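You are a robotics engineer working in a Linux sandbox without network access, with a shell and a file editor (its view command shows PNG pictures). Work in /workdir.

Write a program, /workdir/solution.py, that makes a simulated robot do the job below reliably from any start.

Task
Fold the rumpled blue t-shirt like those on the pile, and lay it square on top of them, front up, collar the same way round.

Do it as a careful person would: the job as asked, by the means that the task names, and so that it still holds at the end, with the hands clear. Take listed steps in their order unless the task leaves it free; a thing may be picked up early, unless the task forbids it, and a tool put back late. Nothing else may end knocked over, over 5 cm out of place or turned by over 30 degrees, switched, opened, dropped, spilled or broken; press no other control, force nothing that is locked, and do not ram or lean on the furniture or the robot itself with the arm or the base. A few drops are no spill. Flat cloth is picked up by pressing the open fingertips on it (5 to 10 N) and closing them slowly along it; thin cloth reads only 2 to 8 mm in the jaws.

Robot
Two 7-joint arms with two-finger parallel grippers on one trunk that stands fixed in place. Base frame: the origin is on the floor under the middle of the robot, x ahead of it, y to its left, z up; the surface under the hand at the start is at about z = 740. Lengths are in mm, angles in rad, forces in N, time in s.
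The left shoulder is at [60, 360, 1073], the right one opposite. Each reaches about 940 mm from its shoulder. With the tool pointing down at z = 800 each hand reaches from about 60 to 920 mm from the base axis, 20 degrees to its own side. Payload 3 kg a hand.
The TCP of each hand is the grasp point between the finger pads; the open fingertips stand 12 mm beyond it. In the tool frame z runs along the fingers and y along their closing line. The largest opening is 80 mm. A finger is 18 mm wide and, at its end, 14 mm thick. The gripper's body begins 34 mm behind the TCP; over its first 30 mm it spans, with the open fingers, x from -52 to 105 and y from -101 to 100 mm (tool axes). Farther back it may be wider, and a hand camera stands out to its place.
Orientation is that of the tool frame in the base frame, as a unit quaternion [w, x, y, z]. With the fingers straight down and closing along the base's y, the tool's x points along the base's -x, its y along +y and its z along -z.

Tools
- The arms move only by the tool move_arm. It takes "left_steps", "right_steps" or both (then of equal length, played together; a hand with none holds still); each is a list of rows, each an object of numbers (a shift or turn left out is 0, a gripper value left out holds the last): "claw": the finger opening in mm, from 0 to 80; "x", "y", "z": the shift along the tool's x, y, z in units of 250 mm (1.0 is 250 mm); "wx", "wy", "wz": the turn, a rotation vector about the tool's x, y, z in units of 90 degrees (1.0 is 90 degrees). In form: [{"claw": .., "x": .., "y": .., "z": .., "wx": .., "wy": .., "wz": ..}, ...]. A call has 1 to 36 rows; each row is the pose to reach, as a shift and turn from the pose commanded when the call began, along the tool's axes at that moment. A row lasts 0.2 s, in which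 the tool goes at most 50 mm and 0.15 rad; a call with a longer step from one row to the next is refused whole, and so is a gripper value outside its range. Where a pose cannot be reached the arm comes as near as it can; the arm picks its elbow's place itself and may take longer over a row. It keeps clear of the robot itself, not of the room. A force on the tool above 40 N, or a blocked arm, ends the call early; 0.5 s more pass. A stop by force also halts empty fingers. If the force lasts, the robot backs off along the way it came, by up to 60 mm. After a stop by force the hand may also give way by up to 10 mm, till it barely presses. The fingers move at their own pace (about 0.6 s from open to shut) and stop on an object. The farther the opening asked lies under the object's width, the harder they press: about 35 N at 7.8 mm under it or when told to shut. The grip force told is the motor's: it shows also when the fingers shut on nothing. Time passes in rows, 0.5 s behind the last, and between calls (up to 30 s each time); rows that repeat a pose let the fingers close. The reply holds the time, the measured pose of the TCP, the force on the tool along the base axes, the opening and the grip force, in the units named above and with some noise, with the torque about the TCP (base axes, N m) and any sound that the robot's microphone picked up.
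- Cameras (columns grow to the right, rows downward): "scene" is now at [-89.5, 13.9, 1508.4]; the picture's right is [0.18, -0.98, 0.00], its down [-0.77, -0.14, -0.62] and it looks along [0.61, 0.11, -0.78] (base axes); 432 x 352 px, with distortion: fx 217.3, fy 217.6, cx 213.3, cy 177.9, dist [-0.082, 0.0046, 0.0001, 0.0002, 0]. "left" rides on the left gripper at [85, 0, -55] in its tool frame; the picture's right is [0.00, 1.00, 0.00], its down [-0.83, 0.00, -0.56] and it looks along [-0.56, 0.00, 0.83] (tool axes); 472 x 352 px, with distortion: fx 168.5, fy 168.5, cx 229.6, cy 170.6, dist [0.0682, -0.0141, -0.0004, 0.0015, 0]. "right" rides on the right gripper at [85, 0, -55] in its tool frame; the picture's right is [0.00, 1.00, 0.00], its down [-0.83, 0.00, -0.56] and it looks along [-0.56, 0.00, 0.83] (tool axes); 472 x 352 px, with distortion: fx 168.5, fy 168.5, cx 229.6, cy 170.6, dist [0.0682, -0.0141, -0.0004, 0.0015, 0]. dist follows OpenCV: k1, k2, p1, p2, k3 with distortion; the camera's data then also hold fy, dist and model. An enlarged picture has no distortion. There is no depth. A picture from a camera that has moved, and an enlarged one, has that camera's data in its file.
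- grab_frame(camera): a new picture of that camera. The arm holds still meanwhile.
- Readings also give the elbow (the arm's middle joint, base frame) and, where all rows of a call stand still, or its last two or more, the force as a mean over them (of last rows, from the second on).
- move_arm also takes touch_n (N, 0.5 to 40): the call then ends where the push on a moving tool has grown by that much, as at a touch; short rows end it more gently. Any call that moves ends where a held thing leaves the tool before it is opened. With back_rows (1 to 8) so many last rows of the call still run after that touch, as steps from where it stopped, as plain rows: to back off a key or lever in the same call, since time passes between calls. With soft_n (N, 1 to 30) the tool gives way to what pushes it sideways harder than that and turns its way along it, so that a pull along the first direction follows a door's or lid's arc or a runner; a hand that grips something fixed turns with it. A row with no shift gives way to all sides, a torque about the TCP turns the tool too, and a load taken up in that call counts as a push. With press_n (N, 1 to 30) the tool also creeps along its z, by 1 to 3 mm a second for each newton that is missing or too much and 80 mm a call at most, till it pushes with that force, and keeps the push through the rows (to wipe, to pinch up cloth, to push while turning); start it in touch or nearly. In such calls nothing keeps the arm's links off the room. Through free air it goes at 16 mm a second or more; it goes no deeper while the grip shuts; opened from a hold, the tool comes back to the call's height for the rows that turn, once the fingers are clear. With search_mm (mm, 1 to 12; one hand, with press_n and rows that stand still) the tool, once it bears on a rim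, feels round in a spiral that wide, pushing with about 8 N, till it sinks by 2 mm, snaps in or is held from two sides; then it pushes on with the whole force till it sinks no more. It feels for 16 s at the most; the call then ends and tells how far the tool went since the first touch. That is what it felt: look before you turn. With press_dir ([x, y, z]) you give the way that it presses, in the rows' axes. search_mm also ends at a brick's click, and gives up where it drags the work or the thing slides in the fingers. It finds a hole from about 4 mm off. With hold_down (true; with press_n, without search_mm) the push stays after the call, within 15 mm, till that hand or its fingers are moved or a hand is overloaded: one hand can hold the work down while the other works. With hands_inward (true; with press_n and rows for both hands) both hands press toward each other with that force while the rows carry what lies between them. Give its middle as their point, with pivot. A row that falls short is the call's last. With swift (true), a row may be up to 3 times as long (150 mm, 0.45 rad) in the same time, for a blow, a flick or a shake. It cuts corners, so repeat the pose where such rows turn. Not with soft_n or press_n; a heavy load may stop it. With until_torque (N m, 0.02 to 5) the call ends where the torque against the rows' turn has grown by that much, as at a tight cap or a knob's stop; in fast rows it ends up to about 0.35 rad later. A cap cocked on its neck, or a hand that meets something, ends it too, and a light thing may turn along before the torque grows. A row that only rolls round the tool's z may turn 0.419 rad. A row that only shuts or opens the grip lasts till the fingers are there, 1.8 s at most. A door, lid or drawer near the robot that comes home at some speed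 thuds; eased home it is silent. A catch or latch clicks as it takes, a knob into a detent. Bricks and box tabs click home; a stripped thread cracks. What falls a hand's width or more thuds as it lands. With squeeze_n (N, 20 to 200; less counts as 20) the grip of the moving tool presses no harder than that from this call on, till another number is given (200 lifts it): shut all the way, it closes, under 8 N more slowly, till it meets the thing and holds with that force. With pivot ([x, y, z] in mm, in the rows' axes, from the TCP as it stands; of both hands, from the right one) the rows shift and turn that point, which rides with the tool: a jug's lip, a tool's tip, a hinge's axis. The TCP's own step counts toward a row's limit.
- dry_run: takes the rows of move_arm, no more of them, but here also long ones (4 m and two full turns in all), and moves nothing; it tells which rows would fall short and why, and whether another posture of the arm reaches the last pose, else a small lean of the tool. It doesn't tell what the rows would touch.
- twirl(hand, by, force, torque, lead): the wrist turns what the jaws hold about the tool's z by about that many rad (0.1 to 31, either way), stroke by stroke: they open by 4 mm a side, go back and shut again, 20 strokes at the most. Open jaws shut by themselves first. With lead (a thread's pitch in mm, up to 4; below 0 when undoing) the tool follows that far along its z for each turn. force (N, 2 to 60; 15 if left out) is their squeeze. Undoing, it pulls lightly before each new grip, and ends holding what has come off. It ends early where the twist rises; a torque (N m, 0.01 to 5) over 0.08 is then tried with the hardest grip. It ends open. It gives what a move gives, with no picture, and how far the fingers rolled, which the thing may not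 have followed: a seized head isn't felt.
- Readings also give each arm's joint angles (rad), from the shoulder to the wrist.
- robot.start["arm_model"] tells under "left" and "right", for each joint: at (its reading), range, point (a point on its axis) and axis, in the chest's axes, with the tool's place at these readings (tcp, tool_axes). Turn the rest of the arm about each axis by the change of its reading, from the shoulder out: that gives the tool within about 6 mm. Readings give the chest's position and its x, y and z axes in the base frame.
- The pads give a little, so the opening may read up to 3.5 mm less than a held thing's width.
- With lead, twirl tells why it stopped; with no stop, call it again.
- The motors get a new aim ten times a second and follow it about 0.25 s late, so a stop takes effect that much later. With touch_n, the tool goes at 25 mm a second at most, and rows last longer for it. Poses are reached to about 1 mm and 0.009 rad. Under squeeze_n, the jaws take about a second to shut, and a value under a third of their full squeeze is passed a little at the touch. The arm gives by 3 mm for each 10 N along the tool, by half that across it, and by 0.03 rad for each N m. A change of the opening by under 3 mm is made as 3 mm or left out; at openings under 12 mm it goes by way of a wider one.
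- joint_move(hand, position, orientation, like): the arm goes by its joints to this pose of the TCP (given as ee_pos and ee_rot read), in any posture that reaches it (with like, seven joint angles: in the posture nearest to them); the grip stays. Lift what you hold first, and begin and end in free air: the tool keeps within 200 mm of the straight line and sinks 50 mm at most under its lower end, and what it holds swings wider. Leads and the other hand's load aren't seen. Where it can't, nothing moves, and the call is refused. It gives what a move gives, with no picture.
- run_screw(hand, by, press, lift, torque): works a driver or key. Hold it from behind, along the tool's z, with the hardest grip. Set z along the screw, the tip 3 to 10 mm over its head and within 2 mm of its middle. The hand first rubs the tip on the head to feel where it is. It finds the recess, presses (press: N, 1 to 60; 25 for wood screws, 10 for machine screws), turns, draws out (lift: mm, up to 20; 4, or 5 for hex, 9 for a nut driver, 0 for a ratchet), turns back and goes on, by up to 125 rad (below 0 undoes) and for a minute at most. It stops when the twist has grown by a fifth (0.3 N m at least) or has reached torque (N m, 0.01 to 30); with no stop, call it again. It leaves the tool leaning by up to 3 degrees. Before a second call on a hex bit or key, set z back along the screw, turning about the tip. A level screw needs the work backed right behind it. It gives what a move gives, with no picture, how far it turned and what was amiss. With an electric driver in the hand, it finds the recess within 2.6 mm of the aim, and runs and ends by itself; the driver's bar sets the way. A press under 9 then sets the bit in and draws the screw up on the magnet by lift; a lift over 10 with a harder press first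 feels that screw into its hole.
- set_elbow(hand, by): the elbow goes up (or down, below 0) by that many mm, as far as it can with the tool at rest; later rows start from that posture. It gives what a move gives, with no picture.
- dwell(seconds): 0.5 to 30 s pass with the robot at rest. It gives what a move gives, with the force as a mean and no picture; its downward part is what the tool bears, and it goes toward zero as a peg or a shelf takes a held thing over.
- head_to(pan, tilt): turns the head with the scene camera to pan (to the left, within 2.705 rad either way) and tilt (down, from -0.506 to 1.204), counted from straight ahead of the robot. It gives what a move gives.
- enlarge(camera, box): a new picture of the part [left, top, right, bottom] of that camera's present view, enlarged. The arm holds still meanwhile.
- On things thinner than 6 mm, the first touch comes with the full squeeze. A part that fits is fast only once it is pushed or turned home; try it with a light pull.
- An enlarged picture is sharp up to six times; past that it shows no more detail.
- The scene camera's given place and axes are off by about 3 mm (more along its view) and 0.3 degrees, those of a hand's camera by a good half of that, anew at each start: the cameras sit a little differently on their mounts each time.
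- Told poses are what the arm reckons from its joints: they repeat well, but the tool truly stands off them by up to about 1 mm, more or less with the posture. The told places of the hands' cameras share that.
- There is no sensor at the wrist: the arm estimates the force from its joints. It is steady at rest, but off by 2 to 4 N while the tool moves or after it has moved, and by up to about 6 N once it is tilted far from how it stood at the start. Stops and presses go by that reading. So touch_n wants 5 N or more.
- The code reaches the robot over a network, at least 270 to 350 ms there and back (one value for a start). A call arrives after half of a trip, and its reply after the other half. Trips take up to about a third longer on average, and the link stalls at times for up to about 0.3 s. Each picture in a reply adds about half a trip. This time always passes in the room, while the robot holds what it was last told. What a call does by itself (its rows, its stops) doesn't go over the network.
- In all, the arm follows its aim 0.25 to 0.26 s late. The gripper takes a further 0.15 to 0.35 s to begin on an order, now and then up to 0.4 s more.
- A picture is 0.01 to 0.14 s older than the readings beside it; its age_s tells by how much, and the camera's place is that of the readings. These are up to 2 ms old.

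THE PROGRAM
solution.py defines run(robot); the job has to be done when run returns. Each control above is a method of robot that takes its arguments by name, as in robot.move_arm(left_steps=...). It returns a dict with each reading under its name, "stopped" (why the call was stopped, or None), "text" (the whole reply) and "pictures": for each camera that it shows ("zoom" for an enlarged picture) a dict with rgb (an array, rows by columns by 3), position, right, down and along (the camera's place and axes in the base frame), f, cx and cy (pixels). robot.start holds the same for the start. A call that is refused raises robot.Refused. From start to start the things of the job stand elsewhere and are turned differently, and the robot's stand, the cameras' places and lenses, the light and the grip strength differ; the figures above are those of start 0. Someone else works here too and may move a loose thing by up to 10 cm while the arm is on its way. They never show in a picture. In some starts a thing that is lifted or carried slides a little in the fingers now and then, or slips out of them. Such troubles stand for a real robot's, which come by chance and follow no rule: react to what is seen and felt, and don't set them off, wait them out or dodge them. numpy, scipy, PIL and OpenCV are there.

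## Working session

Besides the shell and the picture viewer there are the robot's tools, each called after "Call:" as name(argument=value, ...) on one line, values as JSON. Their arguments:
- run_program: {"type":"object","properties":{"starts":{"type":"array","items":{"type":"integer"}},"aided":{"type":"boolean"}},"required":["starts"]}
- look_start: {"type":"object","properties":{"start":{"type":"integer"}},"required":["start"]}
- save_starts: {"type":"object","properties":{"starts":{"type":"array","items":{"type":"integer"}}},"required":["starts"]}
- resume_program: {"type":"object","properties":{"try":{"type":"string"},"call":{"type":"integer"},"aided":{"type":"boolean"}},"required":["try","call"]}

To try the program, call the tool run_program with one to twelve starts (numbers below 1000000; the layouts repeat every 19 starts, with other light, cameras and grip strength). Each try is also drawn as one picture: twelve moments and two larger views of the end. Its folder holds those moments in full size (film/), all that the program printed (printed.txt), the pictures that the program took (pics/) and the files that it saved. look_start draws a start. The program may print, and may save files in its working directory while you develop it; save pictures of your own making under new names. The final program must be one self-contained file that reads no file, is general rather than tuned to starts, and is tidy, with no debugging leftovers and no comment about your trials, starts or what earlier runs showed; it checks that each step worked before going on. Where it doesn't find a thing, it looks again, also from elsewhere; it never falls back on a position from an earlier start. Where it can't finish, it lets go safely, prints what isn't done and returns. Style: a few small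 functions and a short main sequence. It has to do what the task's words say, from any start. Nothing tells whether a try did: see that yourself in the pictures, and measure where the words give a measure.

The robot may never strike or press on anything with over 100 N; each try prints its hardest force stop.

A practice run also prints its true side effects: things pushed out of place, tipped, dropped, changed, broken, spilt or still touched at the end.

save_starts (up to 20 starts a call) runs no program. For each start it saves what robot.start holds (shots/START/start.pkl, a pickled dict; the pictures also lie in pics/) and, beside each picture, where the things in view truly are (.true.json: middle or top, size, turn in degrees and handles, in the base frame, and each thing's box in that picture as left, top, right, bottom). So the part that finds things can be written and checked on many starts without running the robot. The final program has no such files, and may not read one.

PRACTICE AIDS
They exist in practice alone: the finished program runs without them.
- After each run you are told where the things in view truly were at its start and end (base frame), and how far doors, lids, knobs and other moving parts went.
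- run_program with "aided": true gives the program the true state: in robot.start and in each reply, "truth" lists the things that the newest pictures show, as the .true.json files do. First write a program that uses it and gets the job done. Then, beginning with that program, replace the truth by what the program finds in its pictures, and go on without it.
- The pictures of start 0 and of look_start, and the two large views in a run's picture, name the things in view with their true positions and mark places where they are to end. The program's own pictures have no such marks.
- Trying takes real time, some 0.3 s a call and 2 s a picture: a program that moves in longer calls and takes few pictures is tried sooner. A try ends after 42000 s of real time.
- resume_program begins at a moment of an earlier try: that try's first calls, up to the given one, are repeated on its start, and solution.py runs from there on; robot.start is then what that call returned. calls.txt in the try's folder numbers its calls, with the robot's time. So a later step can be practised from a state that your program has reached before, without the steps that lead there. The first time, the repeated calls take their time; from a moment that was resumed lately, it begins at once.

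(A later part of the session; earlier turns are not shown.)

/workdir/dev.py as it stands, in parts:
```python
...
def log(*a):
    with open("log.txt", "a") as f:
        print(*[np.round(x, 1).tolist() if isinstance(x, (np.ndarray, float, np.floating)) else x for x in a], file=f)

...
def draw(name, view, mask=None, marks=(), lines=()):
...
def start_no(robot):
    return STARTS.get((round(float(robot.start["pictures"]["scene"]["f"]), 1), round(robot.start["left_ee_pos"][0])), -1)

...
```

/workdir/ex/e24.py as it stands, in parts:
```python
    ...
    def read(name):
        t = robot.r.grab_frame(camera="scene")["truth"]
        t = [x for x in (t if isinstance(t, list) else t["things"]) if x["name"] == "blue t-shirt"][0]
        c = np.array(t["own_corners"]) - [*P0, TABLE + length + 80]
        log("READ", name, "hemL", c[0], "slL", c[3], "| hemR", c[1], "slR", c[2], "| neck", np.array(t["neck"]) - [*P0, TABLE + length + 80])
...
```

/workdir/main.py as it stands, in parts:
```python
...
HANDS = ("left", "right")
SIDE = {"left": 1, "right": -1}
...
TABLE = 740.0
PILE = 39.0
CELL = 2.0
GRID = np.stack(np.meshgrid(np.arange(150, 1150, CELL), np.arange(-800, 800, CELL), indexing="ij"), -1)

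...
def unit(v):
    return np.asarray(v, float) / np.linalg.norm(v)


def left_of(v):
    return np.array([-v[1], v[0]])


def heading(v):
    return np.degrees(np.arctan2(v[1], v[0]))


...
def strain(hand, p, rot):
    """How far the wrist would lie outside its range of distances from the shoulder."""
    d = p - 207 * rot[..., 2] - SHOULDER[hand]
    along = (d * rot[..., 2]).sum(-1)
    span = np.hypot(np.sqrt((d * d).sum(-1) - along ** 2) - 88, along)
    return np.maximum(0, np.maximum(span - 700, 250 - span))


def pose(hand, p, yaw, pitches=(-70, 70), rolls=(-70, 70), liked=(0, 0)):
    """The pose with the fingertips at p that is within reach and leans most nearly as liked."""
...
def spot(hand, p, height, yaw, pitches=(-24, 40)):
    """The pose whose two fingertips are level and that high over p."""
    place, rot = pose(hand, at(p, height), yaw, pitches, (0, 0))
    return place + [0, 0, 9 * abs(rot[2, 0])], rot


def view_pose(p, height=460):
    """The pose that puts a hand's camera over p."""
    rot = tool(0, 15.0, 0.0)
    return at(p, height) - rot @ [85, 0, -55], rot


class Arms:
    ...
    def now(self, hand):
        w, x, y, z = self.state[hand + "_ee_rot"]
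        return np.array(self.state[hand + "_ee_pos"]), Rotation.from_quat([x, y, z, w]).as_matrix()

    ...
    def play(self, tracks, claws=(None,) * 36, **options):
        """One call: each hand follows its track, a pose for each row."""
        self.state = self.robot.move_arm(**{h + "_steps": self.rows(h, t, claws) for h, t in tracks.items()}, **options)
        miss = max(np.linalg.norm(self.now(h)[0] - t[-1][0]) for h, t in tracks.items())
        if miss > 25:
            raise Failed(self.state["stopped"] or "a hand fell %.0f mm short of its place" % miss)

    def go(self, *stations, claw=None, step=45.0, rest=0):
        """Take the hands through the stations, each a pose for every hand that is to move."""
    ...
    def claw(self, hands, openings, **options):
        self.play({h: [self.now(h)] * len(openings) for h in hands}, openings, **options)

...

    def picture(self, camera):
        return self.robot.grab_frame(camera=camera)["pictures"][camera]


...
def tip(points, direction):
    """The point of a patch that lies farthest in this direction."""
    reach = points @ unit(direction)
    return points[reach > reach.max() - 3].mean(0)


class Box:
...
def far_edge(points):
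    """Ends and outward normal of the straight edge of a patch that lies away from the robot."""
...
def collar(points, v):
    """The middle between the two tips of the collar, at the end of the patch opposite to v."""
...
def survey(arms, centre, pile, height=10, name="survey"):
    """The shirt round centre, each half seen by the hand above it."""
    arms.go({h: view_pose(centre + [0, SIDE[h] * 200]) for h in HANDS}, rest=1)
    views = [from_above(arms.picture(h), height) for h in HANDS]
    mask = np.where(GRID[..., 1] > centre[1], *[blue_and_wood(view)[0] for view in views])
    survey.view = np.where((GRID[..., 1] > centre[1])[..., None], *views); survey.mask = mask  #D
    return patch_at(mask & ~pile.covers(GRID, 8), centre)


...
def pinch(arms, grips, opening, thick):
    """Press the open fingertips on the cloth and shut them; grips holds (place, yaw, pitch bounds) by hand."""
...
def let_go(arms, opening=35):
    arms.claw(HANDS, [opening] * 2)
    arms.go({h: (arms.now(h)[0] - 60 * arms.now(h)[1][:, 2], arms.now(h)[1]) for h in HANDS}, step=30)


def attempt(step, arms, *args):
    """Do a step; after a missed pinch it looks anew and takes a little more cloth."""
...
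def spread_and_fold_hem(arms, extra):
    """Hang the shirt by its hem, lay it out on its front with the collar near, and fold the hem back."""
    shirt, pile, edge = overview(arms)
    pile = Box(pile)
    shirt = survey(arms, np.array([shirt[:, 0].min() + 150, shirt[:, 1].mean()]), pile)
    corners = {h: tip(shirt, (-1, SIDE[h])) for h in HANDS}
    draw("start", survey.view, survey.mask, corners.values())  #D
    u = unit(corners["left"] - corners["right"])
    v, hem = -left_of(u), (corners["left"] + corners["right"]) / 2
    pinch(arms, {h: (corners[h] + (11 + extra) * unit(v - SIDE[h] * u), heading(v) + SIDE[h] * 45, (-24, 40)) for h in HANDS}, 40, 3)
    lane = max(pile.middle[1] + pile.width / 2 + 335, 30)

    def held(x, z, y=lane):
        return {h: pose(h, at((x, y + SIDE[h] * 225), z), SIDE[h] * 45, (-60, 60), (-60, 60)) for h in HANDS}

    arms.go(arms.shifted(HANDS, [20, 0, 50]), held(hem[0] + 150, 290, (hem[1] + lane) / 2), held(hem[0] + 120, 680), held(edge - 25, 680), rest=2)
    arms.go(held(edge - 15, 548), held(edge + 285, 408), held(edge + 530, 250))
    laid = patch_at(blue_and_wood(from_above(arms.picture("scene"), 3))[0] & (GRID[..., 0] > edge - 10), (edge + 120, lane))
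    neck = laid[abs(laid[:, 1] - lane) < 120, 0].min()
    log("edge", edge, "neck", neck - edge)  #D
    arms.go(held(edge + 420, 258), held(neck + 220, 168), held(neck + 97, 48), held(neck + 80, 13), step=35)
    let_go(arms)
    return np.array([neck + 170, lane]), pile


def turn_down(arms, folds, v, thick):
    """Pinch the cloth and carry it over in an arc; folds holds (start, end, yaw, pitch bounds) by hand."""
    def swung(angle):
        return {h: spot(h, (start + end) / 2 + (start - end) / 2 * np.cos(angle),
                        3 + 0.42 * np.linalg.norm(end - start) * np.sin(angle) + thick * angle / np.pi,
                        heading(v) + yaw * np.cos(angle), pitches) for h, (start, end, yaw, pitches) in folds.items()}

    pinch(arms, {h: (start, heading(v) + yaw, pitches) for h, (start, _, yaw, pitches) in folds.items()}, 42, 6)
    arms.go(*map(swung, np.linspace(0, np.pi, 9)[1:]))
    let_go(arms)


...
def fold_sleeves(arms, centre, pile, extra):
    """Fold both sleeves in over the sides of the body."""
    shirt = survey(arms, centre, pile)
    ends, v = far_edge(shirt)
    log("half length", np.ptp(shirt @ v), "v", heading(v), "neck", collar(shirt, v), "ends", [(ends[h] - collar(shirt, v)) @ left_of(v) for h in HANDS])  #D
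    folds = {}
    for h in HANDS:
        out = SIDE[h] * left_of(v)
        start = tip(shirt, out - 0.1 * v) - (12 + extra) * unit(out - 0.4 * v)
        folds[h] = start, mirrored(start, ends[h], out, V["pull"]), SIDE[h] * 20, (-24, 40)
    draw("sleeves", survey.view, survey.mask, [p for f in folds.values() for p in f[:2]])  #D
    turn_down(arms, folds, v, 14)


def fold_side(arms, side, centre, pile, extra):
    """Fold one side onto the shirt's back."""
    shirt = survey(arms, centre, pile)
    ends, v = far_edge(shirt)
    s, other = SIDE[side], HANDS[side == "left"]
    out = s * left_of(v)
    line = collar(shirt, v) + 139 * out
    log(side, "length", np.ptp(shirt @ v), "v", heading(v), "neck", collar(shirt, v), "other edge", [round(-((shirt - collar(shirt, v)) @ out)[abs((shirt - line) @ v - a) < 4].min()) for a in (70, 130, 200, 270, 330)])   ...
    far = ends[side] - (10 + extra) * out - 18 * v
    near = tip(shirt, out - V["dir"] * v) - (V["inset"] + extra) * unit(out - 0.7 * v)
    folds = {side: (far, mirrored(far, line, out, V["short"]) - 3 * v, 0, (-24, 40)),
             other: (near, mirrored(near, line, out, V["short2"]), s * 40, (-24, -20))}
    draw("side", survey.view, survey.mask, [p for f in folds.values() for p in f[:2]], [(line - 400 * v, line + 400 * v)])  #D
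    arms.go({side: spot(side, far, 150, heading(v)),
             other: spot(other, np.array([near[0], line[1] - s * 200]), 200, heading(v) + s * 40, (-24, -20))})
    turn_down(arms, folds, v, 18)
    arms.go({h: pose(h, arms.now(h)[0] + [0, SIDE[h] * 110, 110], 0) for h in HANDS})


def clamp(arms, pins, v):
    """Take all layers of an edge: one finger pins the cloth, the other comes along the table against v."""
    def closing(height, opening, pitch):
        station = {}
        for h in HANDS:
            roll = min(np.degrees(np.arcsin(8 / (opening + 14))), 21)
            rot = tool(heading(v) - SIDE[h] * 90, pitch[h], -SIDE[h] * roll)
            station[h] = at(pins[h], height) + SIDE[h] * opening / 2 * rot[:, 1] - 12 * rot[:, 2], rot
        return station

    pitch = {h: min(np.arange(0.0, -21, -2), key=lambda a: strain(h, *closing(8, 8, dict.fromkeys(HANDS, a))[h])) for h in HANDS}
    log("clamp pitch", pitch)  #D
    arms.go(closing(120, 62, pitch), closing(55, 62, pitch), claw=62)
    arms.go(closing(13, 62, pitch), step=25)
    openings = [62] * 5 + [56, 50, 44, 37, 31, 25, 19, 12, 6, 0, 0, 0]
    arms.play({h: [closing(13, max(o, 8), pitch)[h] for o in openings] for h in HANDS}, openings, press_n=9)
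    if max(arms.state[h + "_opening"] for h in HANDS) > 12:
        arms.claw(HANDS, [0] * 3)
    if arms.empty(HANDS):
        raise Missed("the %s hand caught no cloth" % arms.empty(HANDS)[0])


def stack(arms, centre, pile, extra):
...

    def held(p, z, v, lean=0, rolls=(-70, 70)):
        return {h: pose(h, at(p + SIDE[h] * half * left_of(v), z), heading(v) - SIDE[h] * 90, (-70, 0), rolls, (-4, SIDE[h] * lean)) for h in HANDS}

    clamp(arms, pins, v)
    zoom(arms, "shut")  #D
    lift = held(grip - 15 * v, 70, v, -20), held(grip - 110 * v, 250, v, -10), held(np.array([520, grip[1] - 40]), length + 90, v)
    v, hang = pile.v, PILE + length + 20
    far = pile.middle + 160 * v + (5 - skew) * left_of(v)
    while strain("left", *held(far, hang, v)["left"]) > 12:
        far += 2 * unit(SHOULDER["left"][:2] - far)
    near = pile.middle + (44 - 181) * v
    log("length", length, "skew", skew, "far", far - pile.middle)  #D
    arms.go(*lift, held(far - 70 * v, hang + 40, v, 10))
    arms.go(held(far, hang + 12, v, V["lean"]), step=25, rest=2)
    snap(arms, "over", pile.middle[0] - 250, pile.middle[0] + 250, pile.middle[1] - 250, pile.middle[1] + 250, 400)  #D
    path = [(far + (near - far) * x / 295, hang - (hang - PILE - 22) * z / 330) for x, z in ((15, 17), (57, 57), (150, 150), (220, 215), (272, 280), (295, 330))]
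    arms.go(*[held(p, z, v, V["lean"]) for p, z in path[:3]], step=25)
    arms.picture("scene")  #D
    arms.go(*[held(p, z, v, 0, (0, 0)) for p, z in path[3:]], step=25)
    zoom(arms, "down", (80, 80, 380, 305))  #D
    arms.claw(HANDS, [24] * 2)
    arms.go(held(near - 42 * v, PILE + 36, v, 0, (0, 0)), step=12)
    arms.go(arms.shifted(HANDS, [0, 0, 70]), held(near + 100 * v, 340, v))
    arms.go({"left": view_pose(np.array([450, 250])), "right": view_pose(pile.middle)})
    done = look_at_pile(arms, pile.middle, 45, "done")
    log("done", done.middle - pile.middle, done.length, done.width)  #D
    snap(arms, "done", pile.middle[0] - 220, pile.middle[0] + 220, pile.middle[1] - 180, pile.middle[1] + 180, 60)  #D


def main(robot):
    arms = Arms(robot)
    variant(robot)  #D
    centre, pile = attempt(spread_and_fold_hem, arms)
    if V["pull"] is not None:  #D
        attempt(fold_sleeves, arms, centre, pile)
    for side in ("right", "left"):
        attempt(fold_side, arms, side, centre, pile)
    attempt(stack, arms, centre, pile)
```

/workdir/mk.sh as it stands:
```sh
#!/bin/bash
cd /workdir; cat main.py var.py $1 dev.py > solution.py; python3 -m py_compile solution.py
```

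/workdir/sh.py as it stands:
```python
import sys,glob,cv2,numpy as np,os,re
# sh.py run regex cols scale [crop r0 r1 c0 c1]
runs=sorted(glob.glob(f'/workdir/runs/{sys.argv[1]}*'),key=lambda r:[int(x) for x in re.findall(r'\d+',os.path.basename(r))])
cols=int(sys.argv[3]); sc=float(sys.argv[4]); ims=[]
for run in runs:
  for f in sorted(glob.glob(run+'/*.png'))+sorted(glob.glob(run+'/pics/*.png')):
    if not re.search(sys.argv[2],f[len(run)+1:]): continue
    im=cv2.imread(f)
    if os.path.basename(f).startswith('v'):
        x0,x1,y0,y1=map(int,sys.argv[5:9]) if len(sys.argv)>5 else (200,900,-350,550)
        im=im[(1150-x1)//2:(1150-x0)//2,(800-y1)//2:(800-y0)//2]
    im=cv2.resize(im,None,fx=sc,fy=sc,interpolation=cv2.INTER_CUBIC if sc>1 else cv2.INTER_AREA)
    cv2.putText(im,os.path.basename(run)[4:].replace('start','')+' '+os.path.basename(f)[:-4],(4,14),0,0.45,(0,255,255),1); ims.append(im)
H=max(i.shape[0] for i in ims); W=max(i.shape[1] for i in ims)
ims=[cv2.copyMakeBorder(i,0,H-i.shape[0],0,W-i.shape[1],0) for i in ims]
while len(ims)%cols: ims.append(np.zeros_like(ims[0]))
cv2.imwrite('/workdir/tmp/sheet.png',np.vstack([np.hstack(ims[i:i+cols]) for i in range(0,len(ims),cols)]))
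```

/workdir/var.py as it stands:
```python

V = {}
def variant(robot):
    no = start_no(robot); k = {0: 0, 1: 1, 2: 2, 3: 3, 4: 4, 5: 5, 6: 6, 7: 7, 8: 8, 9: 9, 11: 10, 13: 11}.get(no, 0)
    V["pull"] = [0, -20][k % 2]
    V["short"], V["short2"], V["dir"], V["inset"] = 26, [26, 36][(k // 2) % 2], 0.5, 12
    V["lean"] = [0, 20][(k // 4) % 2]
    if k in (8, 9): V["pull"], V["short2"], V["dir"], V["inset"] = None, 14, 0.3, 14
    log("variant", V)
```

View /workdir/tmp/sheet.png

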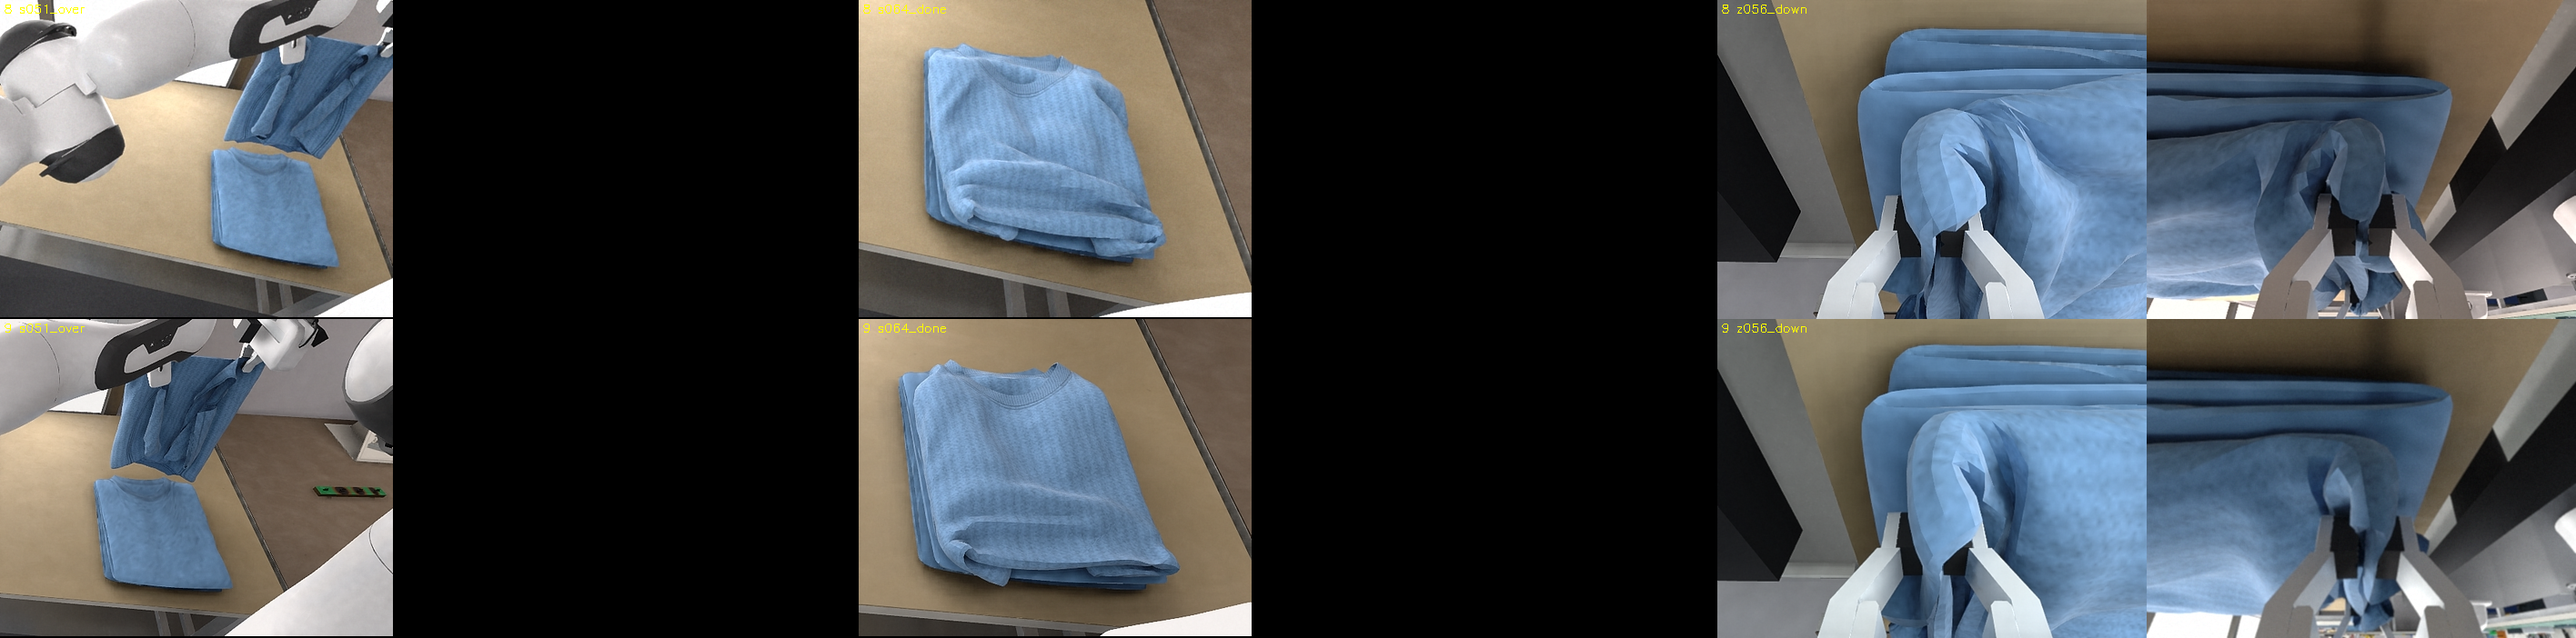

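```bash
cd /workdir && grep -B1 -A1 "clamp pitch" runs/021_start2/log.txt | tail -1 | cut -c1-200; grep -B1 "^length" runs/021_start*/log.txt | grep "#" | sed 's/ q\[[^]]*\]//g; s/move_arm //' | cut -c6-120; python3 - <<'E'
s=open('main.py').read()
a=s.index('def turn_down'); b=s.index('def clamp')
s=s[:a]+'''def fold_side(arms, side, centre, pile, extra):
    """Fold one side and its sleeve onto the shirt's back."""
    shirt = survey(arms, centre, pile)
    ends, v = far_edge(shirt)
    s, other = SIDE[side], HANDS[side == "left"]
    out = s * left_of(v)
    line = collar(shirt, v) + 141 * out
    log(side, "length", np.ptp(shirt @ v), "v", heading(v), "neck", collar(shirt, v))  #D
    sleeve = tip(shirt, out - 0.3 * v)
    grips = {side: (ends[side] - (10 + extra) * out - 18 * v, 0, (-24, 40)),
             other: (sleeve - (14 + extra) * unit(out - 0.7 * v), s * 50, (-24, -20))}
    while strain(other, *spot(other, grips[other][0], 3, heading(v) + s * 50, (-24, -20))) > 12:
        grips[other][0][:] += 3 * unit(-out - 0.4 * v)
    draw("side", survey.view, survey.mask, [g[0] for g in grips.values()] + [sleeve], [(line - 400 * v, line + 400 * v)])  #D

    def swung(angle):
        station = {}
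        for h, (p, yaw, pitches) in grips.items():
            radius, part = (p - line) @ out, angle / np.pi
            place = p - out * (radius - (radius - (30 if h == side else 14) * part) * np.cos(angle)) - 3 * part * v
            station[h] = spot(h, place, 3 + 0.8 * radius * np.sin(angle) + 18 * part, heading(v) + yaw * np.cos(angle), pitches)
        return station

    aside = spot(other, np.array([sleeve[0], line[1] - s * 200]), 200, heading(v) + s * 50, (-24, -20))
    arms.go({side: spot(side, grips[side][0], 150, heading(v)), other: aside})
    pinch(arms, {h: (p, heading(v) + yaw, pitches) for h, (p, yaw, pitches) in grips.items()}, 42, 6)
    arms.go(*map(swung, np.linspace(0, np.pi, 9)[1:]))
    let_go(arms)
    arms.go({h: pose(h, arms.now(h)[0] + [0, SIDE[h] * 110, 110], 0) for h in HANDS})


'''+s[b:]
s=s.replace('''    if V["pull"] is not None:  #D
        attempt(fold_sleeves, arms, centre, pile)
''','')
s=s.replace('held(neck + 220, 168), held(neck + 97, 48), held(neck + 80, 13)','held(neck + 228, 168), held(neck + 110, 48), held(neck + 94, 13)')
s=s.replace('pile.width / 2 + 335, 30)','pile.width / 2 + 325, 40)')
s=s.replace('''    def picture(self, camera):''','''    def relax(self, hand):
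        """Bring the arm back to a posture like its first one, with the hand where it is."""
        like = self.robot.start[hand + "_joint angles"]
        like = LIKE  #D
        if np.abs(np.subtract(self.state[hand + "_joint angles"], like))[[0, 2, 4]].max() > 0.6:
            try:
                self.state = self.robot.joint_move(hand=hand, position=list(self.state[hand + "_ee_pos"]),
                                                   orientation=list(self.state[hand + "_ee_rot"]), like=list(like))
            except self.robot.Refused as e:
                log("REFUSED", e)  #D
                pass

    def picture(self, camera):''')
s=s.replace('''rest=1)
    views = [''','''rest=1)
    for h in HANDS:
        arms.relax(h)
    views = [''')
s=s.replace('''14))), 21)''','''14))), 18)''')
s=s.replace('''min(np.arange(0.0, -21, -2), key''','''min(np.arange(TILT[h], -19, -2), key''')
s=s.replace('''PILE = 39.0
''','''PILE = 39.0
TILT = {"left": -16.0, "right": -10.0}
''')
s=s.replace('''(-70, 0), rolls, (-4, SIDE[h] * lean))''','''(-70, TILT[h]), rolls, (TILT[h], SIDE[h] * lean))''')
a=s.index('    near = pile.middle + (44 - 181)'); b=s.index('    done = look_at_pile')
s=s[:a]+'''    near = pile.middle + (46 - 181) * v
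    log("length", length, "skew", skew, "far", far - pile.middle)  #D
    arms.go(*lift, held(far - 70 * v, hang + 40, v, 10))
    arms.go(held(far, hang + 12, v, 20), step=25, rest=2)
    arms.picture("scene")  #D
    path = [(far + (near - far) * x / 300, hang - (hang - PILE - 22) * z / 330) for x, z in ((15, 17), (57, 57), (150, 150), (215, 222), (262, 295), (280, 326), (300, 330))]
    arms.go(*[held(p, z, v, 20) for p, z in path[:3]], step=25)
    arms.picture("scene")  #D
    arms.go(*[held(p, z, v, 0, (0, 0)) for p, z in path[3:]], step=25)
    arms.picture("scene")  #D
    arms.claw(HANDS, [V["open"]] * 2)
    arms.go(held(near - 6 * v, PILE + V["wipe"], v, 0, (0, 0)), held(near - 50 * v, PILE + V["wipe"], v, 0, (0, 0)), step=12)
    arms.go(held(near - 50 * v, PILE + 70, v, 0, (0, 0)), held(near + 50 * v, PILE + 150, v), held(near + 130 * v, 340, v))
    arms.go({"left": view_pose(np.array([450, 250])), "right": view_pose(pile.middle)})
'''+s[b:]
s=s.replace('far = pile.middle + 160 * v + (5 - skew)','far = pile.middle + 166 * v + (3 - skew)')
open('main.py','w').write(s)
open('var.py','w').write('''
V = {}
LIKE = [0.25, -0.1, 0.05, 2.0, 0.0, 1.5, 0.3]
def variant(robot):
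    no = start_no(robot); k = {0: 0, 1: 1, 2: 2, 3: 3, 4: 4, 5: 5, 6: 6, 7: 7, 8: 8, 9: 9, 11: 10, 13: 11}.get(no, 0)
    V["wipe"] = [9, 13, 17][k % 3]
    V["open"] = [24, 40][(k // 3) % 2]
    log("variant", V)
''')
E
./mk.sh
```

```text
#52 move_arm t=106.2/1111 l[720,213,803] F0.7 o62.4 q[0.5,0.8,-0.3,1.6,0.3,0.9,-1.5] r[723,5,802] F1.4 o62.4 q[0.3,1.0,0.2,1.2,0.2,0.9,-1.3]
```

Call:
run_program(starts=[0,1,2,3,4,5,6,7,8,9,11,13], aided=true)

```text
start 0: the program ran to its end; ended at 131 s after 64 calls; force stops 0; side effects: none; picture: runs/022_start0/film.png
truly, at the start (base frame, mm): blue t-shirt middle [578.0, 74.0, 751.0], its own corners (two of the hem, then the upper outer ends) [[332.0, 305.0, 742.0], [336.0, -136.0, 741.0], [716.0, -185.0, 762.0], [723.0, 306.0, 741.0]], the middle of its top edge [736.0, 60.0, 742.0], 56% lying open; folded blue t-shirt middle [524.0, -384.0, 769.0], turned -89.0 degrees; folded blue t-shirt middle [541.0, -379.0, 749.0], turned -91.0 degrees
truly, at the end (base frame, mm): blue t-shirt middle [478.0, -381.0, 793.0], its own corners (two of the hem, then the upper outer ends) [[556.0, -334.0, 781.0], [592.0, -444.0, 780.0], [508.0, -453.0, 780.0], [514.0, -332.0, 788.0]], the middle of its top edge [660.0, -371.0, 781.0], 28% lying open; folded blue t-shirt middle [524.0, -384.0, 769.0], turned -89.0 degrees; folded blue t-shirt middle [541.0, -379.0, 749.0], turned -91.0 degrees

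start 1: the program ran to its end; ended at 145 s after 65 calls; force stops 0; side effects: none; picture: runs/022_start1/film.png
truly, at the start (base frame, mm): blue t-shirt middle [539.0, 136.0, 751.0], its own corners (two of the hem, then the upper outer ends) [[289.0, 362.0, 742.0], [300.0, -79.0, 741.0], [681.0, -120.0, 762.0], [679.0, 371.0, 741.0]], the middle of its top edge [697.0, 125.0, 742.0], 55% lying open; folded blue t-shirt middle [474.0, -334.0, 769.0], turned -89.0 degrees; folded blue t-shirt middle [491.0, -329.0, 749.0], turned -91.0 degrees
truly, at the end (base frame, mm): blue t-shirt middle [423.0, -334.0, 794.0], its own corners (two of the hem, then the upper outer ends) [[496.0, -265.0, 781.0], [530.0, -391.0, 797.0], [480.0, -436.0, 780.0], [439.0, -287.0, 790.0]], the middle of its top edge [600.0, -322.0, 781.0], 27% lying open; folded blue t-shirt middle [473.0, -334.0, 769.0], turned -89.0 degrees; folded blue t-shirt middle [491.0, -329.0, 749.0], turned -91.0 degrees

start 2: the program ran to its end; ended at 150 s after 66 calls; force stops 0; side effects: none; picture: runs/022_start2/film.png
truly, at the start (base frame, mm): blue t-shirt middle [676.0, 109.0, 751.0], its own corners (two of the hem, then the upper outer ends) [[417.0, 324.0, 742.0], [448.0, -117.0, 741.0], [830.0, -140.0, 763.0], [806.0, 349.0, 741.0]], the middle of its top edge [835.0, 104.0, 742.0], 56% lying open; folded blue t-shirt middle [574.0, -384.0, 769.0], turned -89.0 degrees; folded blue t-shirt middle [591.0, -379.0, 749.0], turned -91.0 degrees
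truly, at the end (base frame, mm): blue t-shirt middle [548.0, -385.0, 796.0], its own corners (two of the hem, then the upper outer ends) [[615.0, -340.0, 781.0], [651.0, -434.0, 795.0], [593.0, -409.0, 783.0], [569.0, -317.0, 780.0]], the middle of its top edge [735.0, -392.0, 781.0], 28% lying open; folded blue t-shirt middle [573.0, -384.0, 769.0], turned -89.0 degrees; folded blue t-shirt middle [591.0, -379.0, 749.0], turned -91.0 degrees

start 3: the program ran to its end; ended at 149 s after 66 calls; force stops 0; side effects: none; picture: runs/022_start3/film.png
truly, at the start (base frame, mm): blue t-shirt middle [563.0, 4.0, 751.0], its own corners (two of the hem, then the upper outer ends) [[337.0, 253.0, 742.0], [305.0, -187.0, 741.0], [681.0, -265.0, 763.0], [726.0, 224.0, 741.0]], the middle of its top edge [720.0, -23.0, 742.0], 56% lying open; folded blue t-shirt middle [474.0, -484.0, 769.0], turned -89.0 degrees; folded blue t-shirt middle [491.0, -479.0, 749.0], turned -91.0 degrees
truly, at the end (base frame, mm): blue t-shirt middle [438.0, -492.0, 794.0], its own corners (two of the hem, then the upper outer ends) [[524.0, -442.0, 781.0], [517.0, -570.0, 812.0], [483.0, -567.0, 780.0], [489.0, -417.0, 782.0]], the middle of its top edge [621.0, -510.0, 781.0], 28% lying open; folded blue t-shirt middle [474.0, -484.0, 769.0], turned -89.0 degrees; folded blue t-shirt middle [491.0, -479.0, 749.0], turned -91.0 degrees

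start 4: the program ran to its end; ended at 139 s after 65 calls; force stops 0; side effects: none; picture: runs/022_start4/film.png
truly, at the start (base frame, mm): blue t-shirt middle [568.0, 43.0, 751.0], its own corners (two of the hem, then the upper outer ends) [[292.0, 237.0, 742.0], [358.0, -200.0, 741.0], [741.0, -194.0, 763.0], [679.0, 293.0, 741.0]], the middle of its top edge [727.0, 51.0, 742.0], 56% lying open; folded blue t-shirt middle [474.0, -434.0, 769.0], turned -89.0 degrees; folded blue t-shirt middle [491.0, -429.0, 749.0], turned -91.0 degrees
truly, at the end (base frame, mm): blue t-shirt middle [448.0, -432.0, 795.0], its own corners (two of the hem, then the upper outer ends) [[516.0, -355.0, 781.0], [538.0, -472.0, 791.0], [496.0, -487.0, 780.0], [487.0, -392.0, 785.0]], the middle of its top edge [627.0, -436.0, 781.0], 27% lying open; folded blue t-shirt middle [474.0, -434.0, 769.0], turned -89.0 degrees; folded blue t-shirt middle [491.0, -429.0, 749.0], turned -91.0 degrees

start 5: the program ran to its end; ended at 131 s after 65 calls; force stops 0; side effects: none; picture: runs/022_start5/film.png
truly, at the start (base frame, mm): blue t-shirt middle [536.0, 43.0, 751.0], its own corners (two of the hem, then the upper outer ends) [[287.0, 271.0, 742.0], [296.0, -171.0, 741.0], [677.0, -214.0, 763.0], [678.0, 277.0, 741.0]], the middle of its top edge [694.0, 31.0, 742.0], 56% lying open; folded blue t-shirt middle [474.0, -434.0, 769.0], turned -89.0 degrees; folded blue t-shirt middle [491.0, -429.0, 749.0], turned -91.0 degrees
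truly, at the end (base frame, mm): blue t-shirt middle [442.0, -425.0, 793.0], its own corners (two of the hem, then the upper outer ends) [[508.0, -360.0, 781.0], [539.0, -493.0, 791.0], [494.0, -438.0, 781.0], [465.0, -292.0, 771.0]], the middle of its top edge [626.0, -428.0, 781.0], 28% lying open; folded blue t-shirt middle [474.0, -434.0, 769.0], turned -89.0 degrees; folded blue t-shirt middle [491.0, -429.0, 749.0], turned -91.0 degrees

start 6: the program ran to its end; ended at 140 s after 65 calls; force stops 0; side effects: none; picture: runs/022_start6/film.png
truly, at the start (base frame, mm): blue t-shirt middle [554.0, 107.0, 751.0], its own corners (two of the hem, then the upper outer ends) [[278.0, 300.0, 742.0], [345.0, -136.0, 741.0], [728.0, -129.0, 763.0], [664.0, 358.0, 741.0]], the middle of its top edge [713.0, 116.0, 742.0], 56% lying open; folded blue t-shirt middle [474.0, -384.0, 769.0], turned -89.0 degrees; folded blue t-shirt middle [491.0, -379.0, 749.0], turned -91.0 degrees
truly, at the end (base frame, mm): blue t-shirt middle [431.0, -383.0, 794.0], its own corners (two of the hem, then the upper outer ends) [[516.0, -312.0, 781.0], [535.0, -429.0, 790.0], [482.0, -471.0, 782.0], [474.0, -349.0, 785.0]], the middle of its top edge [615.0, -374.0, 781.0], 28% lying open; folded blue t-shirt middle [473.0, -384.0, 769.0], turned -89.0 degrees; folded blue t-shirt middle [491.0, -379.0, 749.0], turned -91.0 degrees

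start 7: the program ran to its end; ended at 147 s after 65 calls; force stops 0; side effects: none; picture: runs/022_start7/film.png
truly, at the start (base frame, mm): blue t-shirt middle [564.0, 41.0, 751.0], its own corners (two of the hem, then the upper outer ends) [[298.0, 248.0, 742.0], [342.0, -191.0, 741.0], [725.0, -204.0, 762.0], [686.0, 286.0, 741.0]], the middle of its top edge [723.0, 42.0, 742.0], 55% lying open; folded blue t-shirt middle [474.0, -434.0, 769.0], turned -89.0 degrees; folded blue t-shirt middle [491.0, -429.0, 749.0], turned -91.0 degrees
truly, at the end (base frame, mm): blue t-shirt middle [436.0, -429.0, 794.0], its own corners (two of the hem, then the upper outer ends) [[506.0, -400.0, 781.0], [542.0, -488.0, 781.0], [472.0, -460.0, 780.0], [453.0, -415.0, 789.0]], the middle of its top edge [626.0, -419.0, 781.0], 26% lying open; folded blue t-shirt middle [473.0, -434.0, 769.0], turned -89.0 degrees; folded blue t-shirt middle [491.0, -429.0, 749.0], turned -91.0 degrees

start 8: the program ran to its end; ended at 148 s after 65 calls; force stops 0; side effects: none; picture: runs/022_start8/film.png
truly, at the start (base frame, mm): blue t-shirt middle [556.0, 86.0, 751.0], its own corners (two of the hem, then the upper outer ends) [[331.0, 337.0, 742.0], [297.0, -103.0, 741.0], [672.0, -183.0, 763.0], [720.0, 306.0, 741.0]], the middle of its top edge [713.0, 59.0, 742.0], 55% lying open; folded blue t-shirt middle [474.0, -384.0, 769.0], turned -89.0 degrees; folded blue t-shirt middle [491.0, -379.0, 749.0], turned -91.0 degrees
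truly, at the end (base frame, mm): blue t-shirt middle [450.0, -384.0, 796.0], its own corners (two of the hem, then the upper outer ends) [[526.0, -316.0, 781.0], [559.0, -447.0, 802.0], [484.0, -445.0, 780.0], [483.0, -352.0, 780.0]], the middle of its top edge [634.0, -380.0, 781.0], 27% lying open; folded blue t-shirt middle [474.0, -384.0, 769.0], turned -89.0 degrees; folded blue t-shirt middle [491.0, -379.0, 749.0], turned -91.0 degrees

start 9: the program ran to its end; ended at 142 s after 65 calls; force stops 0; side effects: none; picture: runs/022_start9/film.png
truly, at the start (base frame, mm): blue t-shirt middle [554.0, 72.0, 751.0], its own corners (two of the hem, then the upper outer ends) [[312.0, 306.0, 742.0], [309.0, -135.0, 741.0], [688.0, -189.0, 762.0], [702.0, 302.0, 741.0]], the middle of its top edge [712.0, 55.0, 742.0], 56% lying open; folded blue t-shirt middle [474.0, -384.0, 769.0], turned -89.0 degrees; folded blue t-shirt middle [491.0, -379.0, 749.0], turned -91.0 degrees
truly, at the end (base frame, mm): blue t-shirt middle [434.0, -388.0, 795.0], its own corners (two of the hem, then the upper outer ends) [[507.0, -327.0, 781.0], [531.0, -464.0, 815.0], [500.0, -431.0, 780.0], [464.0, -337.0, 783.0]], the middle of its top edge [612.0, -397.0, 781.0], 26% lying open; folded blue t-shirt middle [473.0, -384.0, 769.0], turned -89.0 degrees; folded blue t-shirt middle [491.0, -379.0, 749.0], turned -91.0 degrees

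start 11: the program ran to its end; ended at 154 s after 66 calls; force stops 0; side effects: none; picture: runs/022_start11/film.png
truly, at the start (base frame, mm): blue t-shirt middle [534.0, -46.0, 751.0], its own corners (two of the hem, then the upper outer ends) [[284.0, 180.0, 742.0], [296.0, -261.0, 741.0], [676.0, -304.0, 760.0], [674.0, 189.0, 741.0]], the middle of its top edge [692.0, -57.0, 742.0], 56% lying open; folded blue t-shirt middle [474.0, -484.0, 769.0], turned -89.0 degrees; folded blue t-shirt middle [491.0, -479.0, 749.0], turned -91.0 degrees
truly, at the end (base frame, mm): blue t-shirt middle [454.0, -480.0, 795.0], its own corners (two of the hem, then the upper outer ends) [[536.0, -463.0, 781.0], [551.0, -556.0, 781.0], [476.0, -525.0, 782.0], [478.0, -367.0, 780.0]], the middle of its top edge [643.0, -471.0, 781.0], 28% lying open; folded blue t-shirt middle [474.0, -484.0, 769.0], turned -89.0 degrees; folded blue t-shirt middle [491.0, -479.0, 749.0], turned -91.0 degrees

start 13: the program ran to its end; ended at 142 s after 66 calls; force stops 0; side effects: none; picture: runs/022_start13/film.png
truly, at the start (base frame, mm): blue t-shirt middle [622.0, -20.0, 751.0], its own corners (two of the hem, then the upper outer ends) [[361.0, 193.0, 742.0], [395.0, -247.0, 741.0], [778.0, -268.0, 763.0], [750.0, 222.0, 741.0]], the middle of its top edge [781.0, -23.0, 742.0], 56% lying open; folded blue t-shirt middle [524.0, -484.0, 769.0], turned -89.0 degrees; folded blue t-shirt middle [541.0, -479.0, 749.0], turned -91.0 degrees
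truly, at the end (base frame, mm): blue t-shirt middle [494.0, -482.0, 795.0], its own corners (two of the hem, then the upper outer ends) [[597.0, -453.0, 780.0], [609.0, -513.0, 781.0], [481.0, -522.0, 786.0], [521.0, -371.0, 780.0]], the middle of its top edge [674.0, -481.0, 781.0], 26% lying open; folded blue t-shirt middle [524.0, -484.0, 769.0], turned -89.0 degrees; folded blue t-shirt middle [541.0, -479.0, 749.0], turned -91.0 degrees
```

```bash
cd /workdir; cat > sum.py <<'E'
import sys,glob,re,os
for r in sorted(glob.glob(f'/workdir/runs/{sys.argv[1]}*'),key=lambda r:int(r.split('start')[1])):
    L=open(r+'/log.txt').read().split('\n'); out=[r.split('start')[1]+':']; on=False; necks=[]
    for i,l in enumerate(L):
        l=l.replace('np.float64','')
        if l.startswith('variant'): out.append(re.sub(r"[{}' ]","",l[8:]))
        if l.startswith('package'): out.append('P '+re.sub(r'\.\d','',l[8:]).replace(', ',','))
        if l.startswith('length'):
            on=True; out.append('o'+'/'.join(re.findall(r' o([\d.]+)',[x for x in L[:i] if x.startswith('#')][-1]))); out.append(l[l.index('skew'):].replace(', ',','))
        if on and 'truth' in l and 'neck' in l:
            n=re.search(r'neck: (\[[^]]*\])',l).group(1).replace(' ','')
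            if n not in necks: necks.append(n)
            last=l
        if l.startswith(('MISSED','REFUSED')) or 'stopped' in l or 'Failed:' in l: out.append('!!'+(l[l.index('stopped'):] if 'stopped' in l else l)[:90])
        if l.startswith('done'): out.append(l)
    if necks: out.append('\n     necks '+''.join(necks)+' sleeves '+''.join(re.findall(r'\[[^][]*\]',last[last.index('own_c'):])[2:4]).replace(' ','')+' '+re.search(r'top_z: \d+',last).group(0))
    print(*out)
E
python3 sum.py 022_; python3 sh.py 022_ 's0.*_done' 4 0.9
```

```text
0: wipe:9,open:24 P 366 302 285 edges [[147,147,152,150,147],[-138,-149,-150,-146,-139]] o8.5/8.2 skew -4.1 far [165.8,10.9] done [-22.4, 8.0] 386.2 304.9 
     necks [695,-383,802][687,-383,781][677,-381,781][660,-371,781] sleeves [508,-453,780][514,-332,788] top_z: 823
1: wipe:13,open:24 P 360 302 282 edges [[147,152,150,149,140],[-145,-148,-150,-147,-142]] o9.0/7.6 skew 1.4 far [165.9,4.6] done [-21.1, 4.0] 380.6 296.2 
     necks [651,-334,801][644,-339,781][626,-338,781][600,-322,781] sleeves [480,-436,780][439,-287,790] top_z: 824
2: wipe:17,open:24 !!stopped in row 5 (right hand): the held thing left the tool; the commanded pose is now the P 374 294 276 edges [[141,144,146,143,141],[-141,-146,-148,-145,-139]] o8.6/6.5 skew -0.9 far [165.9,6.8] done [-6.4, -0.8] 372.0 296.0 
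     necks [745,-389,799][752,-398,781][737,-393,781][735,-392,781] sleeves [593,-409,783][569,-317,780] top_z: 835
3: wipe:9,open:40 P 366 293 278 edges [[146,148,148,147,145],[-136,-140,-144,-141,-135]] o8.1/6.7 skew -4.3 far [165.9,10.1] done [-16.8, -5.4] 377.1 302.0 
     necks [687,-494,803][662,-495,776][634,-494,781][621,-510,781] sleeves [483,-567,780][489,-417,782] top_z: 825
4: wipe:13,open:40 P 370 290 268 edges [[139,145,145,141,139],[-135,-141,-143,-139,-133]] o8.0/7.6 skew -3.1 far [165.8,10.0] done [-5.7, 8.0] 357.7 310.5 
     necks [675,-431,804][651,-438,781][628,-436,781][627,-436,781] sleeves [496,-487,780][487,-392,785] top_z: 828
5: wipe:17,open:40 P 372 290 269 edges [[139,143,144,142,138],[-135,-143,-144,-140,-132]] o7.6/7.6 skew -3.1 far [165.8,10.2] done [-8.1, 6.5] 358.3 319.3 
     necks [639,-430,798][634,-428,781][626,-429,781][626,-428,781] sleeves [494,-438,781][465,-292,771] top_z: 826
6: wipe:9,open:24 P 368 288 270 edges [[138,142,141,139,137],[-140,-142,-145,-143,-137]] o7.4/7.4 skew -0.1 far [165.9,6.1] done [-16.8, 7.1] 377.6 305.2 
     necks [649,-374,803][654,-373,781][632,-374,781][615,-374,781] sleeves [482,-471,782][474,-349,785] top_z: 821
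7: wipe:13,open:24 P 366 288 272 edges [[126,136,143,145,139],[-138,-146,-144,-139,-133]] o8.5/8.2 skew -3.1 far [165.9,9.0] done [-14.4, 0.7] 364.7 287.6 
     necks [665,-443,797][659,-437,781][640,-433,781][626,-419,781] sleeves [472,-460,780][453,-415,789] top_z: 821
8: wipe:17,open:24 P 368 292 276 edges [[140,142,142,138,136],[-146,-148,-150,-146,-142]] o7.8/7.0 skew 4.0 far [166.0,3.3] done [-4.3, 3.6] 354.5 300.3 
     necks [659,-382,800][646,-378,781][634,-380,781] sleeves [484,-445,780][483,-352,780] top_z: 834
9: wipe:9,open:40 P 368 294 276 edges [[140,145,147,145,142],[-138,-146,-147,-143,-138]] o8.4/7.7 skew -1.9 far [165.9,7.7] done [-13.2, 1.3] 370.0 290.0 
     necks [658,-378,806][643,-382,781][627,-383,781][612,-397,781] sleeves [500,-431,780][464,-337,783] top_z: 830
11: wipe:13,open:40 P 366 282 264 edges [[134,138,137,139,132],[-134,-142,-143,-137,-132]] o8.3/8.5 skew -0.3 far [166.0,4.6] done [3.2, -0.7] 362.4 305.3 
     necks [675,-478,795][669,-481,765][643,-471,781] sleeves [476,-525,782][478,-367,780] top_z: 826
13: wipe:17,open:40 P 366 296 278 edges [[144,146,146,144,142],[-146,-148,-148,-144,-137]] o7.5/8.5 skew -2.3 far [156.4,21.1] done [-10.8, 4.5] 362.8 290.1 
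     necks [697,-481,802][687,-479,781][674,-481,781] sleeves [481,-522,786][521,-371,780] top_z: 828
```

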